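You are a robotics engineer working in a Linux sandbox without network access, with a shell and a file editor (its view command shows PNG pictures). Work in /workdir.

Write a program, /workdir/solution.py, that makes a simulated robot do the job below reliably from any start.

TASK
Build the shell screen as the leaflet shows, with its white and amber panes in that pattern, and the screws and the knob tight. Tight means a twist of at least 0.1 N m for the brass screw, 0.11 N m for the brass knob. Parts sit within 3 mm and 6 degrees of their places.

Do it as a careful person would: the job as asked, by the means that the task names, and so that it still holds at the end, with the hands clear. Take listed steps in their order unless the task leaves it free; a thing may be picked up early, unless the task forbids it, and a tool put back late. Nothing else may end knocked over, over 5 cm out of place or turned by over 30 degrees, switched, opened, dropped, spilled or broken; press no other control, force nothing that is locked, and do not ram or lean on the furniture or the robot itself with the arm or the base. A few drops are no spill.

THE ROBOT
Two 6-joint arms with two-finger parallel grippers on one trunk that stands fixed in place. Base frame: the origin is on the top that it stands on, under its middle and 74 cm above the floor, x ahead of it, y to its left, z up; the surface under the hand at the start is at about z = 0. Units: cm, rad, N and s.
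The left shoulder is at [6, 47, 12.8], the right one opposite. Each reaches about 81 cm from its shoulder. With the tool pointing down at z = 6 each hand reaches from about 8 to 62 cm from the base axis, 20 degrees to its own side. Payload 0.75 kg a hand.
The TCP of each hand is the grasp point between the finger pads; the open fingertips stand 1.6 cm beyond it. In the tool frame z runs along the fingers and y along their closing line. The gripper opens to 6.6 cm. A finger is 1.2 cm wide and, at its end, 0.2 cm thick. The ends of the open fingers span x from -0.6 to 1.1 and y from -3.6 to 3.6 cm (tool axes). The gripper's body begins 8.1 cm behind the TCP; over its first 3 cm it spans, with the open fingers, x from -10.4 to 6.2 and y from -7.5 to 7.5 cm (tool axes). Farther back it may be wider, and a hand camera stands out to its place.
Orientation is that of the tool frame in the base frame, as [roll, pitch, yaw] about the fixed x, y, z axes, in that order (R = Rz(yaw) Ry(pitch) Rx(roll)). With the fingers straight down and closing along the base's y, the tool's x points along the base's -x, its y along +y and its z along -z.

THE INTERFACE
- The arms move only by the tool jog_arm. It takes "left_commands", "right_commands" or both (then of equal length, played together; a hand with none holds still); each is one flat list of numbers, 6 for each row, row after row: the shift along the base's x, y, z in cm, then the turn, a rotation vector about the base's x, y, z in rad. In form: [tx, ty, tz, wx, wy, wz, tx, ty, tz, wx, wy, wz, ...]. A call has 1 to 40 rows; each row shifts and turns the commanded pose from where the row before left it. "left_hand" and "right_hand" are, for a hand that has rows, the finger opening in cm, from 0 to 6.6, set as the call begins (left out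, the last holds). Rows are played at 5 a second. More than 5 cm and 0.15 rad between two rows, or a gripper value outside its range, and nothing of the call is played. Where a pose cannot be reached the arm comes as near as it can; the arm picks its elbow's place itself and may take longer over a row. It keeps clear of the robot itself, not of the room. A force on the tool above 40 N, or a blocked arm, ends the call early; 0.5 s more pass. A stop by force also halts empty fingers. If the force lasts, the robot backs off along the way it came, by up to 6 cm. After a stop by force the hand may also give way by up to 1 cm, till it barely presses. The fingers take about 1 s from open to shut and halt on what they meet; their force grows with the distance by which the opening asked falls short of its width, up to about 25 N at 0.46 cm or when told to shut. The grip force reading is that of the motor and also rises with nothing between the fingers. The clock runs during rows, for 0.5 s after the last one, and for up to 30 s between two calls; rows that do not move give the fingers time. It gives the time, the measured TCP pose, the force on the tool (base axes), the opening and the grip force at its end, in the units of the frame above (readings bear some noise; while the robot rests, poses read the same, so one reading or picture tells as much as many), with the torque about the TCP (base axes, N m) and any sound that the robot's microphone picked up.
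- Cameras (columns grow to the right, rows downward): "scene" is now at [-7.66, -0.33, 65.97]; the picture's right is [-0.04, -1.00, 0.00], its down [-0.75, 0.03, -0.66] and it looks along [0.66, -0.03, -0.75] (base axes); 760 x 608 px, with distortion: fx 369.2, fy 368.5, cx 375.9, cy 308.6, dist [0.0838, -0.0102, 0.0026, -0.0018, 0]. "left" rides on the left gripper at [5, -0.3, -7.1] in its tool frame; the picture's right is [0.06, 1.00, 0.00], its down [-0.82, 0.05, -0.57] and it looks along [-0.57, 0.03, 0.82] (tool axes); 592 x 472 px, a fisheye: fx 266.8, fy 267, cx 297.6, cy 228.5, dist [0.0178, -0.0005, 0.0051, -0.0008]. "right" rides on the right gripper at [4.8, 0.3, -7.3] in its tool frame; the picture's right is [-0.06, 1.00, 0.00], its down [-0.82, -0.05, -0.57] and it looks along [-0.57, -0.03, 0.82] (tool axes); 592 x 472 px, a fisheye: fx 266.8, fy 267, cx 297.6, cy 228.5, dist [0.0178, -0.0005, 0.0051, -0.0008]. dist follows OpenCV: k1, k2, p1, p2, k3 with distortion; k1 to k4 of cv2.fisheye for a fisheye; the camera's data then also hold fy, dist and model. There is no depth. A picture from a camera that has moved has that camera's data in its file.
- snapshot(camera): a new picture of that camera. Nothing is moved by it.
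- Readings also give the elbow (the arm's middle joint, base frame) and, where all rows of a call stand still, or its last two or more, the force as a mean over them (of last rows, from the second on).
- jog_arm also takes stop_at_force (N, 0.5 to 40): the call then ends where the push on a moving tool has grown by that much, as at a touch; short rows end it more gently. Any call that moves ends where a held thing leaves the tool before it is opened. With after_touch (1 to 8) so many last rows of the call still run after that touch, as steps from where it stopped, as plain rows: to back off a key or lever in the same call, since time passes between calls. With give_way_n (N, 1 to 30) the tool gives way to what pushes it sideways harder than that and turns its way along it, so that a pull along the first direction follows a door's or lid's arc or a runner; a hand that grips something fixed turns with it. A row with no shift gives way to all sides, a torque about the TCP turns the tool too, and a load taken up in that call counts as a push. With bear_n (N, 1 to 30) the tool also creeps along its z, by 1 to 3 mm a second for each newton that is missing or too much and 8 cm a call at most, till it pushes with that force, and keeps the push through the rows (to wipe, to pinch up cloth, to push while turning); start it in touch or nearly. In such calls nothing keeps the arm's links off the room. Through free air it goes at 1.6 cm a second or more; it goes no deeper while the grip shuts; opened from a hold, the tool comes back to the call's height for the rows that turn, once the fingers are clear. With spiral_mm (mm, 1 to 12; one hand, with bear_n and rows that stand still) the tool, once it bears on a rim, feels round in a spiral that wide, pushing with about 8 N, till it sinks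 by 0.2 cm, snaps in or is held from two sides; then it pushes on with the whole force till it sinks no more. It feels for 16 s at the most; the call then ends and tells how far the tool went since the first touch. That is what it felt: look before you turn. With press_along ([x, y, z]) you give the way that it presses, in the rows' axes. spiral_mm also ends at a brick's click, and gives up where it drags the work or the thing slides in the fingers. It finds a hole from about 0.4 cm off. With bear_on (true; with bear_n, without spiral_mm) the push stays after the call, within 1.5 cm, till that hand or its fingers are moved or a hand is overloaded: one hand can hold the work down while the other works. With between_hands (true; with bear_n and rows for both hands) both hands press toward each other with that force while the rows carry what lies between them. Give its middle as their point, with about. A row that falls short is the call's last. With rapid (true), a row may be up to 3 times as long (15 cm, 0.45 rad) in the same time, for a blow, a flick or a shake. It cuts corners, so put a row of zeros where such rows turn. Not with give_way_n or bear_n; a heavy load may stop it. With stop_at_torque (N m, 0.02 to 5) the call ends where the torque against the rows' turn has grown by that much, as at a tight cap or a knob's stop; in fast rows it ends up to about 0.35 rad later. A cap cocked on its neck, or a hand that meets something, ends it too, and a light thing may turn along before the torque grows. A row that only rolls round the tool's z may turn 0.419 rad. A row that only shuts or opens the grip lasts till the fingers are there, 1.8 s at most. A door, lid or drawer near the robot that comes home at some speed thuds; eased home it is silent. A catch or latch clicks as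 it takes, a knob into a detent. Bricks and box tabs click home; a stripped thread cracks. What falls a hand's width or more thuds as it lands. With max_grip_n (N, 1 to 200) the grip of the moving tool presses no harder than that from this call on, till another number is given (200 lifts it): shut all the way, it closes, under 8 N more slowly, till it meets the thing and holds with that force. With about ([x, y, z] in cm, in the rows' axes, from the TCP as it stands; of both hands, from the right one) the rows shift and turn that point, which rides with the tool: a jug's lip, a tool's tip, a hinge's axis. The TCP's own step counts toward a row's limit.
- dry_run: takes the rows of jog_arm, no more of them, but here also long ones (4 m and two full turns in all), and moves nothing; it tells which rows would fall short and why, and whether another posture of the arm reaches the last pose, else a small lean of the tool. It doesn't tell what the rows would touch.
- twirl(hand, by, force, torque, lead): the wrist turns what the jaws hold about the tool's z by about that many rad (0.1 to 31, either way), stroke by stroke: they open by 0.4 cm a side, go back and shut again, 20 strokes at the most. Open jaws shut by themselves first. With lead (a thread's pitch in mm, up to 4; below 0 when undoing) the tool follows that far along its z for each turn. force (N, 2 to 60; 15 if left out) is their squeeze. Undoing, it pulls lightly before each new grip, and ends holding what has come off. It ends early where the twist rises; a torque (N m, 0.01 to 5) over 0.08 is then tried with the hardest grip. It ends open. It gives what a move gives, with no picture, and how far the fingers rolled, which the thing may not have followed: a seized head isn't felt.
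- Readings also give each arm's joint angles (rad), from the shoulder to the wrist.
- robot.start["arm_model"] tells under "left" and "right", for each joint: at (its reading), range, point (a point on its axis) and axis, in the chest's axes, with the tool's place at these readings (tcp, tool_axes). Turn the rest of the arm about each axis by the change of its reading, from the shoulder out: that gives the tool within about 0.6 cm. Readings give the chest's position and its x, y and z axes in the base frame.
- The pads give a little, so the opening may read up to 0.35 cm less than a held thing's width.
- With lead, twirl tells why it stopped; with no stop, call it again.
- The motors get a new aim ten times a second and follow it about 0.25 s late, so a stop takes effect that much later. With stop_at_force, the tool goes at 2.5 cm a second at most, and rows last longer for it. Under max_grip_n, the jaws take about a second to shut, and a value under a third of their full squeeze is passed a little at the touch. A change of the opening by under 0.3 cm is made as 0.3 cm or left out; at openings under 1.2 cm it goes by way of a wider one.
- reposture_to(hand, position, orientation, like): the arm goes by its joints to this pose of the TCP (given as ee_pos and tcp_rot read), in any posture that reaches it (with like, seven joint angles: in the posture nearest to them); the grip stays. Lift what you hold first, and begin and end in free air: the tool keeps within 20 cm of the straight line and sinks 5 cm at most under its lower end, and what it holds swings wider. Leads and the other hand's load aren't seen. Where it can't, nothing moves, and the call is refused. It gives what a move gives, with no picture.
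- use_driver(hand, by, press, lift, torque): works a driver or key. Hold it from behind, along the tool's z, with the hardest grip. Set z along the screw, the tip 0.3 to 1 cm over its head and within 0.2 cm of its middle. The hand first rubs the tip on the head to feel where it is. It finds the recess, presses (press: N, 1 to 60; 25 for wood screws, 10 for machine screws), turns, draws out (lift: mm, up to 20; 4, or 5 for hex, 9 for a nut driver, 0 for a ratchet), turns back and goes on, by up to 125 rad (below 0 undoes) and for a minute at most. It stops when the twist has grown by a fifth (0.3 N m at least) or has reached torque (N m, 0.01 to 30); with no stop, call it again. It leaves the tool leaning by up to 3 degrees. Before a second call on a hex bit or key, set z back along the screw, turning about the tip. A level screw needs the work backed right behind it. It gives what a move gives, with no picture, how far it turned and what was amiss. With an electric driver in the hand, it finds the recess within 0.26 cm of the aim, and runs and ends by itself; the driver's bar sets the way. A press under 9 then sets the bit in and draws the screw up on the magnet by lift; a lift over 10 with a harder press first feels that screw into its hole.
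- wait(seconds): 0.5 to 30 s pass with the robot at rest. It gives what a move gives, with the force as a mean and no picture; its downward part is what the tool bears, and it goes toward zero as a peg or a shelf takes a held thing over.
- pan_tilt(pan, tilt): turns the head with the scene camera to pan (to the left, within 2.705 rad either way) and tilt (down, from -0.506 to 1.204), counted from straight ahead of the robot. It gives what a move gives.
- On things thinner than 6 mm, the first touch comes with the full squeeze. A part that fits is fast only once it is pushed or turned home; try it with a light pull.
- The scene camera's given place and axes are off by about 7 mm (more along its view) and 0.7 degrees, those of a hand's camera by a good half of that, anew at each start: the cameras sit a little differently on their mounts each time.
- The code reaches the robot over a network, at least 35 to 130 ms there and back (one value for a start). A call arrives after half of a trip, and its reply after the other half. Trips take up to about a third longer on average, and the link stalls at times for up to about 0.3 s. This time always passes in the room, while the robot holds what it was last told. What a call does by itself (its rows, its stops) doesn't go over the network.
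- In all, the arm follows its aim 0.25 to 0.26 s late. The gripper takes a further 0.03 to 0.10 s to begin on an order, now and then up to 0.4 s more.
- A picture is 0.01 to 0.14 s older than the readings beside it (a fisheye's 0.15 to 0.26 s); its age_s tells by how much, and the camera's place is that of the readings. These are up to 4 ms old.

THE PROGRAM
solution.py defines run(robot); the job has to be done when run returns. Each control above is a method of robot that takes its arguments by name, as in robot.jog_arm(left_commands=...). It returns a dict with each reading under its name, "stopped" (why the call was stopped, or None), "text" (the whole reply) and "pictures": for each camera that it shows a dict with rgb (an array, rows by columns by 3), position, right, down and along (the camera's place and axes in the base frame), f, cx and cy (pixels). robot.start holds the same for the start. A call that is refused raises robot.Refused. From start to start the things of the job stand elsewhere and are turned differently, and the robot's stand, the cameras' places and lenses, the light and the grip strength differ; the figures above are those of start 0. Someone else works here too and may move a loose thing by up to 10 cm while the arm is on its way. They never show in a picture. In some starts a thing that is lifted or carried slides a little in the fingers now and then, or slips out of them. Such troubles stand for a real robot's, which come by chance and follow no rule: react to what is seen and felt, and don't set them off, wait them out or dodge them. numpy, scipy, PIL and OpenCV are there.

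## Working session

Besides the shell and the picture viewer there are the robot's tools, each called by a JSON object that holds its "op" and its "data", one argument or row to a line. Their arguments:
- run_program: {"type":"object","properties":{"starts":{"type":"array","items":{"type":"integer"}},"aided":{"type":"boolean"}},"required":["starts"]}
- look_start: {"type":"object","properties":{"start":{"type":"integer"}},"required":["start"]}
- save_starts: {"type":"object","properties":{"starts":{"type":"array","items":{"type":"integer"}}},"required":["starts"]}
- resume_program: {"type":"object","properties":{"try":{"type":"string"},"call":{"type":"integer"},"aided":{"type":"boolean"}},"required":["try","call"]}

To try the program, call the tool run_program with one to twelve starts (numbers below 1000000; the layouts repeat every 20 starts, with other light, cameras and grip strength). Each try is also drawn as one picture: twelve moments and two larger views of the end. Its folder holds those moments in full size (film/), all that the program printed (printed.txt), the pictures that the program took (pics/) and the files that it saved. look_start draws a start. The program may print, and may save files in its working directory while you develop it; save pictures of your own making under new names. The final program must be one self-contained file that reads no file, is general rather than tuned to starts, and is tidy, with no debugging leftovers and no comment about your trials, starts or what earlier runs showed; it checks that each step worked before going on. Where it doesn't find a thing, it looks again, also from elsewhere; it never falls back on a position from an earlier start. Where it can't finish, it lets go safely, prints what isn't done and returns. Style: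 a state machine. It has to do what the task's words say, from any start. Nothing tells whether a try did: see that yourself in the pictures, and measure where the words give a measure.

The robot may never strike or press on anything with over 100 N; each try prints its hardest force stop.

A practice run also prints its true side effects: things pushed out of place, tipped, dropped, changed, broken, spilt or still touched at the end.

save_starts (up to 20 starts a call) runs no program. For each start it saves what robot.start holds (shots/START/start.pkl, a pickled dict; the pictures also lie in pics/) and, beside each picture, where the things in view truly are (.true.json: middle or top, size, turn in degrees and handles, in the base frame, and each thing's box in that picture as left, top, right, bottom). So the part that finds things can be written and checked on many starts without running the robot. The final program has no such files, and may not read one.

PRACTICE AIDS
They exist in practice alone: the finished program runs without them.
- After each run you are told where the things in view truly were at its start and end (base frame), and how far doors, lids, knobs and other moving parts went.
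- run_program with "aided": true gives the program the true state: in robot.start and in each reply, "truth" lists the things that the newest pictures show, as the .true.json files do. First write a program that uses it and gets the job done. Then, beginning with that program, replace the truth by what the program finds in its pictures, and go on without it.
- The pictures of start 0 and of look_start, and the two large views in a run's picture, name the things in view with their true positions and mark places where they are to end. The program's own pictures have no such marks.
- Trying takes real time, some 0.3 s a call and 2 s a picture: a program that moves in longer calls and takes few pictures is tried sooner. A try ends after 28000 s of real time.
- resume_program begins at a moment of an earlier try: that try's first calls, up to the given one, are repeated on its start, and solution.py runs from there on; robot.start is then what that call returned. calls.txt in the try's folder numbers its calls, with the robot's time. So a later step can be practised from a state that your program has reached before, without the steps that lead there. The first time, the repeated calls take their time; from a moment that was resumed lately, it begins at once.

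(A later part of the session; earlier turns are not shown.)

```bash
cd /workdir && sed -n 1,470p src/d_job.py
```

```text
# ---------------------------------------------------------------------------------------------
# The parts and the leaflet's steps
# ---------------------------------------------------------------------------------------------

# What a search looks for, its model (none for the part itself), the places on it for parts,
# and the turns to try where its footprint does not tell them apart.
Stand = namedtuple("Stand", "footprint shape places turns", defaults=[None, [pose()], [pose()]])
# grip: the hand's pose at the part's place. thickness: the part's size between the fingers.
# symmetry: how many turns about the vertical leave it the same. entry: the height of its foot where it
# first meets the screen. twist: N m at which turning ends. lying: the pose of its model at its place.
Kind = namedtuple("Kind", "name side pieces stand grip thickness symmetry entry twist lying toppled",
                  defaults=[None, np.eye(4), False])
Step = namedtuple("Step", "kind seat deed", defaults=["fit the"])

RAIL_FOOT = 16.15
RAIL_TOP = RAIL_FOOT + RAIL_HEIGHT
PAD_MIDDLE = 0.35
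HANDLE_MIDDLE = 6.9
ROUND = 360
FINGER_END = pose(PAD_MIDDLE, 0, FINGERTIP)


def turns(count):
    return [pose(yaw=2 * np.pi * k / count) for k in range(count)]


def pine_stand(length, width, height, *layout):
    """Only the top of a stand offers edges, as its sides may lie in deep shade."""
    top = slab(length / 2, width / 2, height - 0.01, height, PINE)
    sides = slab(length / 2, width / 2, 0, height - 0.01, SHADE)
    return Stand(Footprint(length, width, height, PINE), Shape([top], [sides]), *layout)


ON_RACK = pine_stand(23.2, 7.85, 1.53, [pose(x, 0, 0, np.pi / 2) for x in range(-10, 11, 4)])
ON_HOLDER = pine_stand(3.62, 4.02, 1.93, [pose(z=0.08)], turns(16)[:8])
ON_BLOCK = pine_stand(6.62, 2.84, 0.88, [pose(-1.745), pose(1.745)])

GROOVED_POST = Kind("post", "left", POST, ON_HOLDER, hand(PAD_MIDDLE, 0, 14.7), 1.6, 2, BASE_TOP)
WHITE_PANE = Kind("white pane", "left", pane(WHITE), ON_RACK, hand(PAD_MIDDLE, 0, 6.4), 0.25, 2, POST_TOP)
AMBER_PANE = WHITE_PANE._replace(name="amber pane", pieces=pane(AMBER))
CROSS_BAR = Kind("cross bar", "right", BAR, Stand(Footprint(5.4, 1.4, 1.55, WOOD)),
                 hand(PAD_MIDDLE, 0, 2.1), 1.15, 2, POST_TOP)
TOP_RAIL = Kind("top rail", "right", RAIL, Stand(Footprint(24.1, 2.5, 1.7, WOOD)),
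                hand(PAD_MIDDLE, 0, 2.05), 2.5, 2, POST_TOP)
BRASS_SCREW = Kind("screw", "right", SCREW, ON_BLOCK, hand(0.1, 0, 3.0), 1.08, ROUND, RAIL_TOP, 0.05)
BRASS_KNOB = Kind("knob", "right", KNOB, Stand(Footprint(2.4, 2.4, 2.0, BRASS)),
                  hand(0.1, 0, 2.1), 2.56, ROUND, RAIL_FOOT + STUD_TOP, 0.14)
SCREWDRIVER = Kind("screwdriver", "right", DRIVER, Stand(Footprint(5.4, 3.2, 3.0, HANDLE), turns=turns(2)),
                   hand(0.1, 0, 1.88, np.pi), 3.3, 1, RAIL_TOP + SCREW_HEAD, 0.16,
                   twist([HANDLE_MIDDLE, 0, 1.0, 0, 0.09 - np.pi / 2, 0]))

HOVER = 0.6
TOP_TO_X = twist([0, 0, 0, 0, np.pi / 2, 0])
TOP_TO_Y = twist([0, 0, 0, -np.pi / 2, 0, 0])
QUARTER_TURN = pose(yaw=np.pi / 2)


def toppled(kind, size, lying, thickness, symmetry, looks=1, x=0.0, **hand_turn):
    """A part on its side. The fingers end just over the floor at x; looks counts the ways it may point."""
    stand = Stand(Footprint(*size, kind.pieces[0][1]), turns=turns(looks))
    grip = hand(x, 0, HOVER, **hand_turn) @ inverse(FINGER_END)
    return kind._replace(stand=stand, grip=grip, thickness=thickness, symmetry=symmetry, lying=lying, toppled=True)


# The ways in which each part may lie after a fall.
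LIES = {lies[0].name: lies for lies in [
    [toppled(GROOVED_POST, (15.7, 1.5, 1.5), pose(-7.85, 0, height) @ TOP_TO_X @ turn, thickness, 1, 2)
     for height, turn, thickness in ((0.8, QUARTER_TURN, 1.48), (0.74, pose(), 1.6))],
    *([toppled(kind, (6, 6, 0.25), pose(-3, 0, 0.125) @ TOP_TO_X @ QUARTER_TURN, 6, 4)]
      for kind in (WHITE_PANE, AMBER_PANE)),
    [CROSS_BAR, toppled(CROSS_BAR, (5.4, 1.55, 1.15), pose(0, -0.775, 0.575) @ TOP_TO_Y, 5.96, 2, yaw=np.pi / 2)],
    [TOP_RAIL, toppled(TOP_RAIL, (24.1, 1.7, 2.5), pose(0, -0.84, 1.256) @ TOP_TO_Y, RAIL_HEIGHT, 1, 2, x=-6)],
    [toppled(BRASS_SCREW, (2, 0.9, 0.9), twist([-1, 0, 0.3, 0, -0.15, 0]) @ TOP_TO_X @ QUARTER_TURN, 0.6, 1, 2,
             x=-0.6, tilt=0.3)],
    [BRASS_KNOB, toppled(BRASS_KNOB, (2.6, 2.6, 2.6), pose(-1.2, 0, 1.31) @ TOP_TO_X @ QUARTER_TURN, 2.56, 1, 8,
                         x=-0.5)],
    [SCREWDRIVER]]}
# Only the right hand reaches the screwdriver's place, so the left one takes it by the shaft and hands it over.
DRIVER_BY_SHAFT = SCREWDRIVER._replace(grip=hand(4.1, 0, 1 + FINGERTIP, np.pi), thickness=0.56, toppled=True)


def across_bays(kinds, height):
    return [Step(kind, pose(x, 0, height)) for kind, x in zip(kinds, (-BAY, 0, BAY))]


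LEAFLET = [Step(GROOVED_POST, pose(x, 0, BASE_TOP - TENON)) for x in (-BAY / 2, BAY / 2)]
LEAFLET += across_bays([WHITE_PANE, AMBER_PANE, WHITE_PANE], 2.93)
LEAFLET += across_bays([CROSS_BAR] * 3, 8.98)
LEAFLET += across_bays([AMBER_PANE, WHITE_PANE, AMBER_PANE], 10.55)
LEAFLET += [Step(TOP_RAIL, pose(z=RAIL_FOOT))]
LEAFLET += [Step(BRASS_SCREW, pose(x, 0, RAIL_TOP - SHANK)) for x in (-SCREW_HOLE, SCREW_HOLE)]
LEAFLET += [Step(SCREWDRIVER, pose(x, 0, SCREWDRIVER.entry, np.pi), "tighten a screw with the")
            for x in (-SCREW_HOLE, SCREW_HOLE)]
LEAFLET += [Step(SCREWDRIVER, None, "put back the"), Step(BRASS_KNOB, pose(z=RAIL_TOP))]


# ---------------------------------------------------------------------------------------------
# The job
# ---------------------------------------------------------------------------------------------

State = Enum("State", "CALIBRATE PARK FIND SEARCH SWEEP GRASP HAND_OVER STAND_UP CARRY INSERT FASTEN TIGHTEN "
                      "STOW CHECK RECOVER GIVE_UP FINISH DONE")

PATIENCE = 6
CLEAR_HEIGHT = 23.0
LOWEST_IN_BAY = 13.2
PIVOT = np.array([0, 0, 0.2])
LIGHT_GRIP = 12
PIVOT_LEAN = 0.32
PRESS = 0.5
STEEPEST_TILT = 1.42
SURE_STAND = 0.68
IN_STAND = spread(0.2, 0.2, 0.04, 0.01, 0.01, 0.05)
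VIEW_MISMATCH = spread(0.03, 0.03, 0.08, 0.002, 0.002, 0.004)
AIM_SHIFTS = [(0, 0)] * 2 + [0.1 * direction(k * 2.4) for k in range(6)]
MEETING = (20, 0, 28)

# Leans of the hand about its fingertips, sideways and forwards, the slightest first.
LEANS = sorted(itertools.product((0, -0.15, 0.15, -0.3, 0.3), (0, -0.15, 0.15, 0.3, 0.45, 0.6)), key=np.linalg.norm)

# Where the frame may stand for the left arm, the best first: its near post's x and y, and its yaw.
BERTHS = [(12.8, 0, 0.28), (12.8, 0, 0.24), (12.8, 0, 0.2), (12.8, 2, 0.08), (12.8, 3.3, 0)]


def tow_path(frame, post, goal):
    """Poses of the frame as its end post (at x = post) is drawn to a point and the other end trails.

    A long tow keeps some pull on the frame, which takes the trailing end away from the trays.
    """
    path, point, yaw = [frame], carry(frame, (post, 0, 0))[:2], heading(frame)
    outward = np.pi * (post < 0)
    while (distance := np.linalg.norm(goal - point)) > 0.05:
        off_axis = wrap(np.arctan2(*(goal - point)[::-1]) - yaw - outward)
        if distance > 13:
            off_axis = np.clip(off_axis, -1.3, 1.3)
        point = point + min(0.8, distance) * direction(yaw + outward + off_axis)
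        yaw += min(0.8, distance) * np.sin(off_axis) / (2 * END_POST)
        path.append(pose(*point, 0, yaw) @ pose(-post))
    return path


def face_match(view, lie, place):
    """How well a lying part's upper face looks as it should, from 0 to 1.

    A white pane is brighter than the table. A post shows a dark line where a groove faces up.
    The rail's stud shows from near.
    """
    if lie.name == TOP_RAIL.name and view.fisheye:
        stud = list(itertools.product(np.linspace(-1, 1, 11), (-0.3, 0, 0.3), (RAIL_HEIGHT + 0.5, STUD_TOP - 0.2)))
        return likeness(sample(view.rgb, view.project(carry(place @ lie.lying, stud))), BRASS).max()
    if lie.name == WHITE_PANE.name:
        face = carry(place, list(itertools.product((-2, 0, 2), (-2, 0, 2), [0.25])))
        return above(np.median(sample(view.rgb[..., 1], view.project(face))), 165, 8)
    if lie.name == GROOVED_POST.name:
        post, heights = place @ lie.lying, np.arange(0.2, POST_LENGTH, 0.4)
        up = post[2, :3].round()
        across = np.linspace(-0.5, 0.5, 11)[:, None, None] * np.cross(up, (0, 0, 1))
        red = sample(view.rgb[..., 0], view.project(carry(post, 0.7 * up + across + np.outer(heights, (0, 0, 1)))))
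        grooved = (up[0] != 0) & (heights > TENON) & (heights < POST_LENGTH - 0.8)
        return np.mean((red.min(0) < 0.7 * red.max(0)) == grooved)
    return 1


def slant_of(held):
    """The angle by which a held screwdriver's tip stands off the hand's axis."""
    x, y, z = held[:3, 3] - PIVOT
    return np.arctan2(np.hypot(x, y), z)


def swing_of(held):
    """The part of that angle that comes of pivoting between the pads."""
    x, _, z = held[:3, 3] - PIVOT
    return np.arctan2(x, z)


def swung(held, swing):
    """A held screwdriver's pose once it has pivoted to this angle and leans towards neither pad."""
    x, y, z = held[:3, 3] - PIVOT
    turn = Rotation.from_euler("yxy", [-swing_of(held), np.arctan2(y, np.hypot(x, z)), swing])
    return twist([*PIVOT, *turn.as_rotvec()]) @ pose(*-PIVOT) @ held


class Job:
    """The state machine. Each state's method does its work and gives the next state.

    A setback leads by RECOVER and PARK to the stage that the present step has reached.
    The attribute kind is the step's part as it was found: how it lies and which arm has it.
    """

    def __init__(self, robot):
        self.robot = robot
        self.arms = {side: Arm(robot, side) for side in ("left", "right")}
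        self.world = Calibration(robot, self.arms)
        self.screen = Shape(FRAME)
        self.berths = {}
        self.done = 0
        self.kind = self.step.kind
        self.stage = State.CALIBRATE
        self.setbacks = 0
        self.place = None
        self.lean = np.eye(4)
        self.stands = []
        self.held = None
        self.driver_home = None

    def run(self, state=State.CALIBRATE):
        while state is not State.DONE:
            try:
                state = getattr(self, state.name.lower())()
            except (Trouble, self.robot.Refused) as trouble:
                print(f"{state.name}: {trouble}")
                self.setbacks += 1
                if self.setbacks <= PATIENCE:
                    state = State.RECOVER
                else:
                    state = State.GIVE_UP if self.setbacks <= 2 * PATIENCE else State.DONE
        if self.done < len(LEAFLET):
            print("Not done:", ", ".join(f"{step.deed} {step.kind.name}" for step in LEAFLET[self.done:]))

    @property
    def step(self):
        return LEAFLET[min(self.done, len(LEAFLET) - 1)]

    @property
    def arm(self):
        return self.arms[self.kind.side]

    @property
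    def helper(self):
        return next(arm for arm in self.arms.values() if arm is not self.arm)

    @property
    def seat(self):
        return self.world.frame @ self.step.seat

    def reach_stage(self, stage):
        self.stage = stage
        return stage

    def count_step(self):
        """The present step is done: the model of the screen grows by its part."""
        self.done += 1
        self.kind, self.setbacks = self.step.kind, 0
        built = [piece for step in LEAFLET[:self.done] if step.kind is not SCREWDRIVER
                 for piece in moved(step.kind.pieces, step.seat)]
        self.screen = Shape(FRAME + [piece for piece in built if piece[1] == WOOD],
                            [piece for piece in built if piece[1] != WOOD])
        self.stage = State.FIND

    # ----- Ways through the room

    def travel(self, arm, goal, height=CLEAR_HEIGHT, **options):
        """Up, across and down."""
        ends = [raised(end, max(0, height - end[2, 3])) for end in (arm.tool, goal)]
        arm.move(*map(arm.leaning, ends), goal, **options)

    def withdraw(self, arm):
        """Parks an arm, with what it holds, out of the other's way and out of the head's view."""
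        rest, height = hand(22, 31 * arm.sign, 26, -0.6 * arm.sign), CLEAR_HEIGHT
        if arm is self.arm and self.held is not None:
            height = max(self.kind.entry + 1.6 + self.held[2, 3], 20)
            rest = hand(15, 20 * arm.sign, height)
        if np.linalg.norm(gap(rest, arm.tool)[:3]) > 2:
            self.travel(arm, rest, height)

    def surveys(self, arm, places):
        """Views of the table, each with the arm that took it: from the head, then from a hand."""
        yield self.world.overview(), None
        for x, y in places:
            self.travel(arm, hand(x, y * arm.sign, 26, 0, 0.1), width=WIDE_OPEN)
            yield arm.look(), arm

    # ----- The frame

    def find_frame(self):
        last = self.world.frame
        for view, arm in self.surveys(self.helper, [(16, 8), (24, 14)]):
            for guess in [last, *scan(view, Footprint(24.5, 9.2, 2.9, WOOD), 0, (8, 52, -24, 24), 2)]:
                turned = np.cos(heading(guess) - heading(last)) < 0
                self.world.set_frame(guess @ HALF_TURN if turned else guess, 0.5, 0.04)
                if self.world.sight_frame(view, self.screen, arm):
                    return
        self.world.set_frame(last, 0.5, 0.04)
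        raise Trouble("the frame is not to be seen")

    def sight_frame(self, arm):
        """Fits the frame in a new view from a hand: near where it was, or else farther off."""
        view = arm.look()
        if not self.world.sight_frame(view, self.screen, arm):
            self.world.loosen_frame(0.4, 0.04)
            if not self.world.sight_frame(view, self.screen, arm):
                raise Trouble("the frame is not where it was")
        return view

    def choose_berths(self, view):
        """For each arm, the best berth whose outer edge is bare table."""
        for corners, _ in FRAME:
            view.hide(carry(self.world.frame, corners))
        for arm in self.arms.values():
            berths = [pose(x, y * arm.sign, 0, yaw * arm.sign) @ pose(END_POST) for x, y, yaw in BERTHS]
            edge = np.linspace((-4, 5.6 * arm.sign, 0), (12.8, 5.6 * arm.sign, 0), 30)
            pixels = view.project(np.array([carry(berth, edge) for berth in berths]))
            blocked = (view.shows(pixels) * (sample(likeness(view.rgb, TABLE), pixels) < 0.5)).sum(1)
            self.berths[arm.side] = berths[np.argmin(np.maximum(blocked, 1))]

    def calibrate(self):
        """Finds each camera's place on its hand, then the joints' offsets from views of the frame."""
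        self.world = Calibration(self.robot, self.arms)
        for arm in self.arms.values():
            self.travel(arm, hand(10, 22 * arm.sign, 6, 0, -0.4))
            covariance = spread(0.35, 0.35, 0.35, 0.008, 0.008, 0.008)
            for width in (WIDE_OPEN, 2):
                arm.grip(width)
                covariance = arm.fit_fingers(covariance)
            self.world.set_mount(arm, covariance)
            self.withdraw(arm)
        self.find_frame()
        for arm in self.arms.values():
            frame = self.world.frame
            for turn, distance, tilt, height in ((0.5, 18, 0.45, 22), (0, 12, 0.1, 23), (-0.5, 18, 0.3, 27)):
                yaw = arm.bearing(frame) + turn * arm.sign
                arm.move(hand(*(frame[:2, 3] - distance * direction(yaw)), height, yaw, tilt), width=WIDE_OPEN)
                self.sight_frame(arm)
            self.withdraw(arm)
        view = self.world.overview()
        if not self.world.sight_frame(view, self.screen):
            raise Trouble("the frame has moved")
        self.choose_berths(view)
        ends = carry(self.world.frame, [(-END_POST, 0, 0), (END_POST, 0, 0)])[:, :2]
        if np.linalg.norm(ends - BERTHS[0][:2], axis=1).argmin():
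            self.world.turn_frame_round()
        self.stage = State.FIND
        return State.PARK

    def tow_reach(self, way, arm, grip, over):
        """As much of the frame's way as an arm can go with a grip and a pose over it (in the frame's axes)."""
        poses = (grip, raised(grip, 1.5), over)
        return list(itertools.takewhile(lambda frame: all(arm.chain.reaches(frame @ each) for each in poses), way))

    def tow(self, post, goal):
        """Draws the end post at x = post towards a point, with the arm and the grip that get farthest."""
        railed = any(step.kind is TOP_RAIL for step in LEAFLET[:self.done])
        height, thickness = (RAIL_TOP + 0.1, TOP_RAIL.thickness) if railed else (POST_TOP - 2.3, 1.6)
        arms = [self.helper, self.arm] if self.held is None else [self.helper]
        plans = [(arm, hand(post, 0, height, 0, tilt), hand(post - 15 * tilt, 0, height + 5.5, 0, 1.6 * tilt))
                 for tilt in (0, 0.15, 0.3) for arm in arms]
        way = tow_path(self.world.frame, post, goal)
        arm, grip, over = max(plans, key=lambda plan: len(self.tow_reach(way, *plan)))
        self.withdraw(self.helper if arm is self.arm else self.arm)
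        self.travel(arm, self.world.frame @ over, height + 5.5, width=5)
        self.sight_frame(arm)
        way = [frame @ grip for frame in self.tow_reach(tow_path(self.world.frame, post, goal), arm, grip, over)]
        if not way:
            raise Trouble("the frame is out of reach")
        arm.move(raised(way[0], 1.5), way[0])
        arm.settle(way[0], sideways=0.15)
        arm.grip(0)
        if abs(arm.width - thickness) > 0.4:
            raise Trouble("the fingers missed the frame")
        arm.follow(way, touching=True)
        arm.move(pose(*0.7 * gap(way[-1], arm.tool)[:2]) @ way[-1], step=0.5, touching=True)
        self.world.set_frame(arm.tool @ inverse(grip), 0.6, 0.06)
        arm.grip(5)
        arm.move(self.world.frame @ over)
        self.sight_frame(arm)
        self.withdraw(arm)

    def berth(self, side):
        """Brings the frame close, with its far end on a side."""
        for tolerance in np.linspace(0.8, 2, 7) + (self.kind.twist is not None):
            ends = [carry(frame, [(-END_POST, 0, 0), (END_POST, 0, 0)])[:, :2]
                    for frame in (self.world.frame, self.berths[side])]
            (near, far), (near_goal, far_goal) = ends
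            far_goal = near + 2 * END_POST * (far_goal - near) / np.linalg.norm(far_goal - near)
            if np.linalg.norm(near - near_goal) > tolerance + 0.2:
                self.tow(-END_POST, near_goal)
            elif np.linalg.norm(far - far_goal) > tolerance:
                self.tow(END_POST, far_goal)
            else:
                return
        raise Trouble("the frame would not go where the arms reach it")

    def park(self):
        self.berth(self.helper.side if self.kind.toppled else self.arm.side)
        return self.stage

    # ----- Fetching a part

    def facing(self, place):
        """A part's place, turned as far as its shape allows towards a straight wrist."""
        off = wrap(heading(place @ self.kind.grip @ DOWNWARD) - self.arm.bearing(place))
        least = wrap(self.kind.symmetry * off) / self.kind.symmetry
        return place @ pose(yaw=np.clip(least, -ROLL_RANGE, ROLL_RANGE) - off)

    def over_place(self, height=0.0):
        """The hand's pose for the grasp of the part, or that much over it."""
        return self.arm.leaning(raised(self.facing(self.place) @ self.kind.grip @ self.lean, height))

    def opening(self, room):
        """The opening of the fingers that leaves this much room about the part."""
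        return min(self.kind.thickness + room, WIDE_OPEN)

    def resting_doubt(self, shift, rise):
        """The doubt about the stand's place, or about the part's if it has none."""
        return spread(shift, shift, rise, 0.007, 0.007, min(0.15, 2 * shift / self.kind.stand.footprint.length))

    def hide_frame(self, view):
        for corners, _ in (slab(12.5, 5, 0, BASE_TOP), slab(12.1, 1.3, 0, 21)):
            view.hide(carry(self.world.frame, corners))

    def candidates(self, view):
        """Where a view shows parts of the wanted kind, each with its stand, in the order to take them."""
        stand, shape = self.kind.stand, Shape(moved(self.kind.pieces, self.kind.lying))
        self.hide_frame(view)
        area = (6, 56, *sorted((2 * self.arm.sign, 56 * self.arm.sign)))
        found = []
        for rough in scan(view, stand.footprint, TRAY_FLOOR, area, 5):
            stands, doubt = [], self.resting_doubt(0.5, 0.1)
            if stand.shape:
                rough, _, score = best_fit(view, stand.shape, rough @ stand.turns, doubt)
                if score < SURE_STAND:
                    continue
                stands, doubt = [(stand.shape, rough)], IN_STAND
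            fits = [best_fit(view, shape, rough @ place @ stand.turns, doubt, stands) for place in stand.places]
            found += [(each, stands) for each in fits if each.score > 0.4 or self.kind is BRASS_SCREW]
        found.sort(key=lambda each: -each[0].score)
        if self.kind is GROOVED_POST:
            found.sort(key=lambda each: (each[0].score < 0.6, round(each[0].pose[0, 3] / 5)))
        return [(each.pose, stands) for each, stands in found[:4]]

    def sight_place(self, shift, rise):
        """Fits the stand and then the part from the hand over them. Tells whether the part is there."""
        view, doubt, stand = self.arm.look(), self.resting_doubt(shift, rise), self.kind.stand
        if stand.shape:
            found = best_fit(view, stand.shape, self.stands[0][1] @ stand.turns, doubt)
            if found.score < SURE_STAND:
                return False
            self.place = min(found.pose @ stand.places, key=lambda each: np.linalg.norm(gap(each, self.place)[:3]))
            self.stands, doubt = [(stand.shape, found.pose)], IN_STAND
        shape = Shape(moved(self.kind.pieces, self.kind.lying))
        found = best_fit(view, shape, self.place @ stand.turns, doubt, self.stands)
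        self.place = found.pose if self.kind.toppled else pose(*found.pose[:3, 3], heading(found.pose))
        return found.score > self.least_score()

    def least_score(self):
        """How well a resting part has to fit its model. The screwdriver's handle is not quite round."""
        return 0.45 if self.step.kind is SCREWDRIVER else 0.58

    def find(self):
        """Looks for the part among its fellows. One without a stand may have fallen there in any way."""
        if self.setbacks and not self.kind.stand.shape:
            return State.SEARCH
        self.lean = np.eye(4)
        for view, _ in self.surveys(self.arm, [(20, 30), (28, 38), (26, 20)]):
            for self.place, self.stands in self.candidates(view):
                self.travel(self.arm, self.over_place(6), width=self.opening(3))
                if self.sight_place(0.4, 0.15):
                    return State.GRASP
        return State.SEARCH

    def best_lie(self, view, place, shift, rise):
        """The best fit about a place among the ways in which the part may lie, and that way."""
        fits = []
        for lie in LIES[self.kind.name]:
            length, width = lie.stand.footprint[:2]
            angles = np.minimum([0.015 * width, 0.015 * length, 0.8 / length], [0.09, 0.09, 0.3])
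            for guess in place @ lie.stand.turns:
                found = fit(view, Shape(moved(lie.pieces, lie.lying)), guess, spread(shift, shift, rise, *angles),
                            [(self.screen, self.world.frame)])
                match = face_match(view, lie, found.pose)
```

```bash
cd /workdir && sed -n 471,940p src/d_job.py
```

```text
                fits.append((found.score * match, found._replace(score=found.score * (match > 0.5)), lie))
        return max(fits, key=lambda each: each[0])[1:]

    def clear_lean(self):
        """The slightest lean at which the hand reaches the part and stays clear of the screen, if there is one."""
        half = self.opening(2) / 2
        for sideways, forwards in LEANS:
            lift = abs(sideways) * half + abs(forwards) * 0.5
            lean = FINGER_END @ twist([0, 0, -lift, sideways, -forwards, 0]) @ inverse(FINGER_END)
            tool = self.facing(self.place) @ self.kind.grip @ lean
            x, y, z = carry(inverse(tool) @ self.world.frame, self.screen.points).T
            body = (z < -7.5) & (x > -11) & (x < 6.8) & (np.abs(y) < half + 4.8)
            fingers = (np.abs(x) < 1.7 - 0.3 * z) & (np.abs(y) < half + 1.2 - 0.45 * z) & (z < FINGERTIP) & (z > -8)
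            if abs(sideways) * half < 0.6 and not (body | fingers).any() and self.arm.chain.reaches(tool):
                return lean
        return None

    def close_in(self, place):
        """Looks at a place from high up and from near, with the hand on that side of the frame.

        Tells whether the part lies there. The frame makes way if it has to.
        """
        side = "left" if (inverse(self.world.frame) @ place)[1, 3] > 0 else "right"
        self.kind = self.kind._replace(side=side)
        self.withdraw(self.helper)
        above_it = pose(*place[:2, 3], 0, self.arm.bearing(place)) @ hand(-3, 0, CLEAR_HEIGHT)
        self.travel(self.arm, self.arm.leaning(above_it), width=WIDE_OPEN)
        self.place = place
        for shift, rise in ((0.8, 0.8), (0.3, 0.4)):
            found, lie = self.best_lie(self.arm.look(), self.place, shift, rise)
            if found.score < self.least_score():
                return False
            if lie is SCREWDRIVER and side == "left":
                lie = DRIVER_BY_SHAFT
            self.kind = lie._replace(side=side, stand=Stand(lie.stand.footprint))
            self.place, self.stands = found.pose, []
            if lie.toppled or self.clear_lean() is None:
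                self.berth(self.helper.side)
            if (lean := self.clear_lean()) is None:
                return False
            self.lean = lean
            self.travel(self.arm, self.over_place(6), width=self.opening(3))
        return True

    def search(self):
        """Looks all over the table for a part that has fallen or been moved."""
        self.stage, footprint = State.FIND, LIES[self.kind.name][0].stand.footprint
        for arm in self.arms.values():
            for each in self.arms.values():
                self.withdraw(each)
            for view, _ in self.surveys(arm, [(12, 20), (28, 20), (22, 36)]):
                self.hide_frame(view)
                fits = [self.best_lie(view, place, 0.5, 0.3)[0]
                        for place in scan(view, footprint, TRAY_FLOOR / 2, (-2, 48, -56, 56), 6)]
                for found in sorted(fits, key=lambda each: -each.score)[:3]:
                    if found.score > 0.4 and self.close_in(found.pose):
                        return State.GRASP
        return State.SWEEP

    def sweep(self):
        """Strokes along both sides of the frame's base with shut fingers, to push off what has fallen on it."""
        for arm, other in itertools.permutations(self.arms.values()):
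            self.berth(other.side)
            self.withdraw(other)
            slanting = twist([0, 0, 0, -0.7 * arm.sign, 0, 0]) @ DOWNWARD @ inverse(FINGER_END)
            for y, z in ((5.3, 2.2), (3, BASE_TOP + 0.35), (1.5, BASE_TOP + 0.35)):
                start, end = (pose(x, y * arm.sign, z) @ slanting for x in (-13, 14))
                self.travel(arm, self.world.frame @ raised(start, 5), 12, width=0)
                self.world.loosen_frame(0.2, 0.02)
                self.sight_frame(arm)
                arm.move(self.world.frame @ start, self.world.frame @ end, step=1, touching=True)
                arm.move(pose(0, 4 * arm.sign, 7) @ arm.tool)
            self.withdraw(arm)
        raise Trouble(f"no {self.kind.name} is to be found")

    def gripping(self):
        return max(0.05, self.kind.thickness - 0.5) < self.arm.width < self.kind.thickness + 0.25

    def slip_doubt(self):
        """How the held part may have shifted in the fingers, as a covariance in its own axes."""
        to_part = adjoint(inverse(self.held) @ pose(z=1))
        lengthwise = 0.03 if self.step.kind is BRASS_SCREW and not self.kind.toppled else 0.1
        angles = (0.02, 0.03, 0.03) if self.step.kind is SCREWDRIVER else (0.015, 0.03, 0.01)
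        return to_part @ spread(0.12, 0.03, lengthwise, *angles) @ to_part.T

    def find_held(self, *views):
        """Finds the part in the fingers: near where it was, or else farther off. Each view refines the last.

        The screwdriver's handle is not quite round, so its shaft in the first view has the last word.
        A screw that is held by its shank is hidden by the fingers.
        """
        if self.step.kind is BRASS_SCREW and self.kind.toppled:
            return
        tool, driver, behind = self.arm.tool, self.step.kind is SCREWDRIVER, [(self.screen, self.world.frame)]
        swings = [swung(self.held, swing) for swing in np.arange(-0.2, 1.9, 0.2) if driver]
        for guesses, widening, least_score in (([self.held], 1, 0.55), ([self.held, *swings], 12, 0.43)):
            places, doubt, score = tool @ guesses, widening * self.slip_doubt(), 0
            for view in views:
                found = best_fit(view, Shape(self.kind.pieces), places, doubt, behind)
                if found.score > 0.43:
                    places, score = [found.pose], max(score, found.score)
                    doubt = self.slip_doubt() if driver else found.covariance + VIEW_MISMATCH
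            if score > least_score:
                break
        else:
            raise Trouble(f"the {self.kind.name} is not as it was in the fingers")
        if driver and (found := fit(views[0], Shape(SHAFT, DRIVER), places[0], doubt / 2, behind)).score > 0.5:
            places = [found.pose]
        self.held = inverse(tool) @ places[0]

    def grasp(self):
        """Takes the part from above. For a toppled one the fingertips go down to the floor.

        Every other attempt opens the fingers less, as a neighbour may lie close.
        """
        arm, kind = self.arm, self.kind
        arm.move(self.over_place(3), width=self.opening(2 - self.setbacks % 2))
        if not self.sight_place(0.2, 0.08):
            raise Trouble(f"the {kind.name} is gone")
        goal = self.over_place()
        arm.move(raised(goal, 0.8), step=1)
        arm.move(goal, step=0.6)
        arm.settle(goal, sideways=0.1, upward=0.15)
        if kind.toppled:
            arm.touch_down()
        miss = untwist(inverse(self.facing(self.place) @ kind.grip @ FINGER_END) @ arm.tool @ FINGER_END)
        arm.grip(0, LIGHT_GRIP if kind.thickness > 5 else FULL_GRIP)
        if not self.gripping():
            raise Trouble(f"the fingers missed the {kind.name}")
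        tool = kind.grip @ FINGER_END @ twist(miss * [1, 0, 1, 0, 1, 0]) @ inverse(FINGER_END)
        self.held = inverse(tool) @ kind.lying
        self.stage = State.CARRY
        if self.step.kind is SCREWDRIVER:
            self.stage = State.STOW if self.step.seat is None else State.STAND_UP
            self.driver_home = self.place if self.driver_home is None else self.driver_home
        if kind.toppled:
            self.stage = State.HAND_OVER
        arm.move(raised(arm.tool, 4), step=1)
        self.find_held(arm.look())
        return self.stage if kind is self.step.kind else State.PARK

    def hand_over(self):
        """The other hand takes a toppled part by its top. The two hands meet in a V, high over the frame."""
        giver, taker, kind = self.arm, self.helper, self.step.kind
        grip = hand(0, 0, HANDLE_MIDDLE + 0.3) if kind is SCREWDRIVER else kind.grip
        giving, taking = inverse(self.held), grip
        up, across = -giving[:3, 2] - taking[:3, 2], taking[:3, 2] - giving[:3, 2]
        turn = Rotation.align_vectors([(0, 0, 1), (0, giver.sign, 0)], [up, across])[0]
        meeting = twist([*MEETING, *turn.as_rotvec()]) @ pose(*-giving[:3, 3])
        grip = max(turns(2) @ grip, key=lambda each: -(meeting @ each)[:2, 0] @ (1, giver.sign))
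        self.withdraw(taker)
        self.travel(giver, meeting @ giving, MEETING[2])
        self.find_held(giver.look())
        part = giver.tool @ self.held
        taker.move(part @ grip @ pose(z=-8), part @ grip @ pose(z=-3), width=min(kind.thickness + 2, WIDE_OPEN))
        view = taker.look()
        giver.hide_fingers(view)
        to_part = adjoint(pose(*grip[:3, 3]))
        found = fit(view, Shape(kind.pieces), part, to_part @ spread(0.35, 0.35, 0.25, 0.02, 0.02, 0.02) @ to_part.T)
        part = found.pose if found.score > 0.5 else part
        taker.move(part @ grip @ pose(z=-0.8), step=1)
        taker.move(part @ grip, step=0.6)
        taker.settle(part @ grip, sideways=0.1, upward=0.15)
        miss = untwist(inverse(part @ grip) @ taker.tool)
        taker.grip(0)
        taken = max(0.05, kind.thickness - 0.5) < taker.width < kind.thickness + 0.25
        leaving = giver if taken else taker
        if taken:
            self.kind, self.stage = kind._replace(side=taker.side), State.STOW if self.step.seat is None else State.CARRY
            self.held = inverse(grip @ twist(miss * [1, 0, 1, 0, 1, 0]))
            self.place, self.lean = pose(14, 22 * taker.sign), np.eye(4)
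        leaving.grip(min(leaving.width + 2, WIDE_OPEN))
        leaving.move(leaving.tool @ pose(z=-5), step=1)
        self.withdraw(leaving)
        if not taken:
            raise Trouble(f"the {taker.side} hand missed the {kind.name}")
        taker.move(pose(y=14 * taker.sign) @ taker.tool)
        self.withdraw(taker)
        self.find_held(taker.look())
        return State.PARK

    # ----- Fitting a part

    def over_seat(self, height, shift=(0, 0)):
        """The hand's pose that has the part's foot at a height over its seat. Round parts go straight down."""
        place, foot = self.seat @ pose(*shift, height - self.step.seat[2, 3]), self.held[:3, 3]
        return self.arm.leaning(place @ (DOWNWARD @ pose(*-foot) if self.kind.twist else inverse(self.held)), foot)

    def foot(self):
        """The height of the held part's foot."""
        return (self.arm.tool @ self.held)[2, 3] - self.world.frame[2, 3]

    def watch(self, height, aside=0):
        """Puts the idle hand where it sees the screen from the side, about the seat and this height."""
        sign, along = self.helper.sign, np.clip(self.step.seat[0, 3], -BAY, BAY) + aside
        height = max(13, height + (10 if self.kind.twist else 6))
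        goal = self.world.frame @ hand(along, 16 * sign, height, -sign * np.pi / 2, 0.65)
        if np.linalg.norm(gap(goal, self.helper.tool)[:3]) > 1:
            self.helper.move(goal, width=WIDE_OPEN)

    def sight_both(self):
        """Finds the screen and the held part in the views of both hands."""
        self.world.loosen_frame(0.05, 0.004)
        views = {arm: arm.look() for arm in (self.arm, self.helper)}
        seen = False
        for arm, view in views.items():
            view.camera = arm.tool @ arm.mount
            self.arm.hide_fingers(view)
            part = (Shape(self.kind.pieces), self.arm.tool @ self.held)
            seen |= self.world.sight_frame(view, self.screen, arm, [part])
        if not seen:
            raise Trouble("the frame is not where it was")
        views[self.arm].camera = self.arm.tool @ self.arm.mount
        self.find_held(*views.values())

    def carry(self):
        arm, kind = self.arm, self.kind
        self.watch(kind.entry)
        hover = self.over_seat(kind.entry + 1.6)
        if self.step.kind is GROOVED_POST:
            self.travel(arm, self.over_seat(kind.entry + 1.6, (0, 8 * arm.sign)), hover[2, 3])
            arm.move(hover)
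        else:
            self.travel(arm, hover, hover[2, 3] + 0.8)
        self.sight_both()
        return State.TIGHTEN if self.step.kind is SCREWDRIVER else State.INSERT

    def aim(self, shift):
        """Lines the held part up just over its seat."""
        arm, entry = self.arm, self.kind.entry
        hover = self.over_seat(entry + 0.5, shift)
        if np.linalg.norm(gap(hover, arm.tool)[3:]) > 0.012 or self.foot() > entry + 1:
            arm.move(hover, step=0.6)
        for last in (False, True):
            foot = self.held[:3, 3]
            arm.line_up(foot, carry(self.over_seat(entry, shift), foot), 0.5)
            if not last:
                self.sight_both()

    def let_go(self, stage):
        """Opens the fingers. Without the part in them, the step goes on from this stage."""
        self.held, self.stage = None, stage
        self.arm.grip(self.opening(1.5))

    def insert(self):
        arm, kind, seat = self.arm, self.kind, self.step.seat[2, 3]
        for shift in AIM_SHIFTS:
            self.aim(shift)
            arm.dip(self.foot() - kind.entry + 0.7)
            self.sight_both()
            if self.foot() < kind.entry - 0.3:
                lowest = seat + 0.1 if kind.twist else max(seat - 0.6, LOWEST_IN_BAY - self.held[2, 3])
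                arm.move(self.over_seat(lowest), step=0.4 if kind.twist else 0.8, touching=True)
                if self.foot() < max(seat + 0.95, lowest + 0.6):
                    break
            arm.dip(self.foot() - kind.entry - 0.5)
        else:
            raise Trouble(f"the {kind.name} would not go in")
        if kind.twist:
            return self.reach_stage(State.FASTEN)
        self.let_go(State.CHECK)
        arm.move(raised(arm.tool, max(3, 21 - arm.tool[2, 3])), step=1.5)
        return State.CHECK

    def fasten(self):
        """Runs a screw or the knob down with the fingers, stroke by stroke, until the twist rises.

        The hand bears down on the knob, so that the frame does not turn along.
        """
        arm, kind = self.arm, self.step.kind
        self.withdraw(self.helper)
        if self.held is not None:
            arm.roll(ROLL_RANGE, 0.2)
            self.let_go(State.FASTEN)
        else:
            self.travel(arm, arm.leaning(self.seat @ kind.grip @ pose(z=-2)), width=kind.thickness + 1.5)
        for stroke in range(12):
            arm.roll(-ROLL_RANGE, 0.4)
            self.world.loosen_frame(0.1, 0.008)
            self.sight_frame(arm)
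            seat = pose(*self.seat[:3, 3], heading(arm.tool @ DOWNWARD))
            grip = arm.leaning(raised(seat @ kind.grip, 0.2 + max(0, 0.35 - 0.09 * stroke)), (0, 0, FINGERTIP))
            arm.settle(grip, (0, 0, FINGERTIP), upward=0.1)
            arm.grip(0)
            if not self.gripping():
                raise Trouble(f"the fingers missed the {kind.name}")
            if kind is BRASS_KNOB:
                arm.dip(0.6)
            tight = all(arm.roll(ROLL_RANGE, pace, stop_at_torque=kind.twist) for pace in (0.2, 0.1))
            self.let_go(State.CHECK if tight else State.FASTEN)
            if kind is BRASS_KNOB:
                arm.dip(-0.4)
            if tight:
                break
        else:
            if kind is BRASS_KNOB:
                raise Trouble("the knob does not get tight")
        arm.move(arm.leaning(raised(arm.tool, 3)), step=1.5)
        return State.CHECK

    def inspect(self, aside):
        """Fits the part in its seat: a round one from above, others from the side."""
        kind, eye = self.kind, self.arm if self.kind.twist else self.helper
        if kind.twist:
            self.travel(eye, eye.leaning(self.seat @ pose(yaw=aside) @ kind.grip @ pose(z=-3.5)))
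        else:
            self.withdraw(self.arm)
            self.watch(max(corners[:, 2].max() for corners, _ in moved(kind.pieces, self.step.seat)), 4 * aside)
        self.world.loosen_frame(0.1, 0.008)
        view = self.sight_frame(eye)
        return fit(view, Shape(kind.pieces), self.seat, spread(0.1, 0.05, 0.4, 0.01, 0.02, 0.01),
                   [(self.screen, self.world.frame)])

    def check(self):
        """Makes sure, from up to three sides, that the part is in its seat and all the way down."""
        kind, seen = self.kind, False
        for found in map(self.inspect, (0, 1, -1)):
            if found.score > (0.38 if kind.twist else 0.53):
                seen = True
                if gap(found.pose, self.seat)[2] < 0.3:
                    break
        else:
            self.stage = (State.FASTEN if kind.twist else State.CHECK) if seen else State.FIND
            raise Trouble(f"the {kind.name} is not {'quite home' if seen else 'in its seat'}")
        self.withdraw(self.arm)
        helper = self.helper
        self.count_step()
        if self.done == len(LEAFLET):
            return State.FINISH
        if self.arm is helper:
            self.withdraw(helper)
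        return State.PARK

    # ----- The screwdriver

    def on_tip(self, spot, yaw, tilt, swing):
        """The hand's pose that has the screwdriver's tip on a spot, at this angle to the fingers."""
        turned = hand(yaw=yaw, tilt=tilt)
        return pose(*(spot - (turned @ swung(self.held, swing))[:3, 3])) @ turned

    def stand_up(self):
        """Sets the screwdriver on its tip and swings the hand up in stages, so that it pivots in a light grip.

        It leans the way it is to pivot, so that the push on its tip helps. Meanwhile the hand goes sideways
        until it is over the tip, and a little more, as the push bends the arm the other way.
        """
        arm, spot = self.arm, np.r_[self.driver_home[:2, 3] + (0, 7), TRAY_FLOOR]
        yaw = arm.bearing(self.driver_home) + 1.65
        self.travel(arm, hand(*spot[:2], 14, yaw), 14)
        self.find_held(arm.look())
        for _ in range(8):
            swing = swing_of(self.held)
            if (abs(swing) < 0.035 and slant_of(self.held) < 0.06) or swing > STEEPEST_TILT + 0.12:
                break
            stages = [(min(each + np.clip(4 * swing, -PIVOT_LEAN, PIVOT_LEAN), STEEPEST_TILT), each)
                      for each in np.linspace(swing, max(swing - 0.45, 0.2 * swing), 9)]
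            arm.move(*(self.on_tip(spot + [0, 0, height], yaw, *stages[0]) for height in (2, 1)))
            arm.grip(0, LIGHT_GRIP)
            way = [self.on_tip(spot - [0, 0, PRESS], yaw, *stage) @ pose(y=sideways)
                   for stage, sideways in zip(stages, np.linspace(0, self.held[1, 3] + PRESS / 2, 9))]
            arm.follow([*(raised(way[0], height) for height in (1, 0.6, 0.3, 0, 0)), *way], touching=True)
            arm.grip(0)
            arm.move(raised(arm.tool, 2), step=1)
            self.held = swung(self.held, stages[-1][1])
            self.find_held(arm.look())
        if slant_of(self.held) > 0.08:
            self.lay_driver_down()
            raise Trouble("the screwdriver has to be taken anew")
        return self.reach_stage(State.CARRY)

    def drive(self):
        """Presses the screwdriver down and turns it. Tells whether the screw stopped it."""
        self.arm.dip(self.foot() - self.kind.entry + 1)
        return self.arm.roll(ROLL_RANGE, 0.12, self.held[:3, 3], stop_at_torque=self.kind.twist)

    def tighten(self):
        for shift in AIM_SHIFTS:
            self.aim(shift)
            if abs(swing_of(self.held)) > 0.09 or slant_of(self.held) > 0.125:
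                self.stage = State.STAND_UP
                raise Trouble("the screwdriver has tilted in the fingers")
            tight = self.drive() and self.drive()
            self.arm.dip(-1)
            self.world.loosen_frame(0.25, 0.025)
            if tight:
                break
        else:
            raise Trouble("the screw does not get tight")
        self.count_step()
        return self.reach_stage(State.STOW if self.step.seat is None else State.CARRY)

    def lay_driver_down(self):
        """Sets the screwdriver's tip where it lay and lowers the handle, which pivots in a light grip."""
        arm, home = self.arm, self.facing(self.driver_home)
        spot, yaw = np.r_[carry(home, (HANDLE_MIDDLE, 0, 0))[:2], TRAY_FLOOR], heading(home) + np.pi
        way = [self.on_tip(spot - [0, 0, 0.1], yaw, min(0, swing / 2 - PIVOT_LEAN), swing)
               for swing in np.linspace(min(swing_of(self.held), STEEPEST_TILT), STEEPEST_TILT, 26)]
        way = [raised(each, max(0, TRAY_FLOOR + FINGERTIP + 0.35 - each[2, 3])) for each in way]
        self.travel(arm, raised(way[0], 3), RAIL_TOP + 9.5)
        arm.move(raised(way[0], 0.9), step=1)
        arm.grip(0, LIGHT_GRIP)
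        arm.move(way[0], step=0.4, touching=True)
        arm.follow(way, touching=True)
        self.let_go(State.FIND)
        arm.move(raised(arm.tool, 6), step=1)

    def stow(self):
        self.lay_driver_down()
        self.place, self.stands = self.driver_home, []
        seen, off = self.sight_place(0.8, 0.2), gap(self.place, self.driver_home)
        if self.setbacks == 0 and not (seen and np.hypot(*off[:2]) < 3.5 and abs(off[5]) < 0.4):
            raise Trouble("the screwdriver is not in its place")
        self.withdraw(self.arm)
        self.count_step()
        return State.PARK

    # ----- Setbacks and the end

    def lose_part(self):
        """The fingers are empty. A part that slipped out right over its seat may have gone in."""
        foot, kind = self.arm.tool @ self.held, self.step.kind
        over_seat = kind is not SCREWDRIVER and np.hypot(*gap(foot, self.seat)[:2]) < 1
        self.held, self.kind, self.stage = None, kind, State.CHECK if over_seat else State.SEARCH

    def free_hands(self):
        """Withdraws both hands. Only a part that is carried and still there stays in the fingers."""
        if self.held is not None:
            self.arm.grip(0)
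            if not self.gripping():
                self.lose_part()
            elif self.stage is State.FASTEN:
                self.held = None
        for arm in self.arms.values():
            if arm is not self.arm or self.held is None:
                arm.grip(min(arm.width + 1.5, WIDE_OPEN))
        for arm in (self.helper, self.arm):
            arm.bend_elbow()
            self.withdraw(arm)

    def recover(self):
        self.free_hands()
        if self.stage is State.CALIBRATE:
            return State.CALIBRATE
        if self.stage is State.FIND:
            self.kind = self.step.kind
        self.find_frame()
        return State.PARK

    def give_up(self):
        """Puts a held part back where it came from."""
        self.free_hands()
        if self.held is not None and self.step.kind is SCREWDRIVER and not self.kind.toppled:
            self.lay_driver_down()
        elif self.held is not None:
            goal = self.facing(self.place) @ self.kind.lying @ inverse(self.held)
            self.travel(self.arm, raised(goal, 3), self.kind.entry + 2.4 + self.held[2, 3])
            self.arm.move(raised(goal, 0.2), step=0.6, touching=True)
            self.let_go(State.FIND)
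        return State.FINISH

    def finish(self):
        for arm in self.arms.values():
            self.withdraw(arm)
        return State.DONE


def run(robot):
    Job(robot).run()
```

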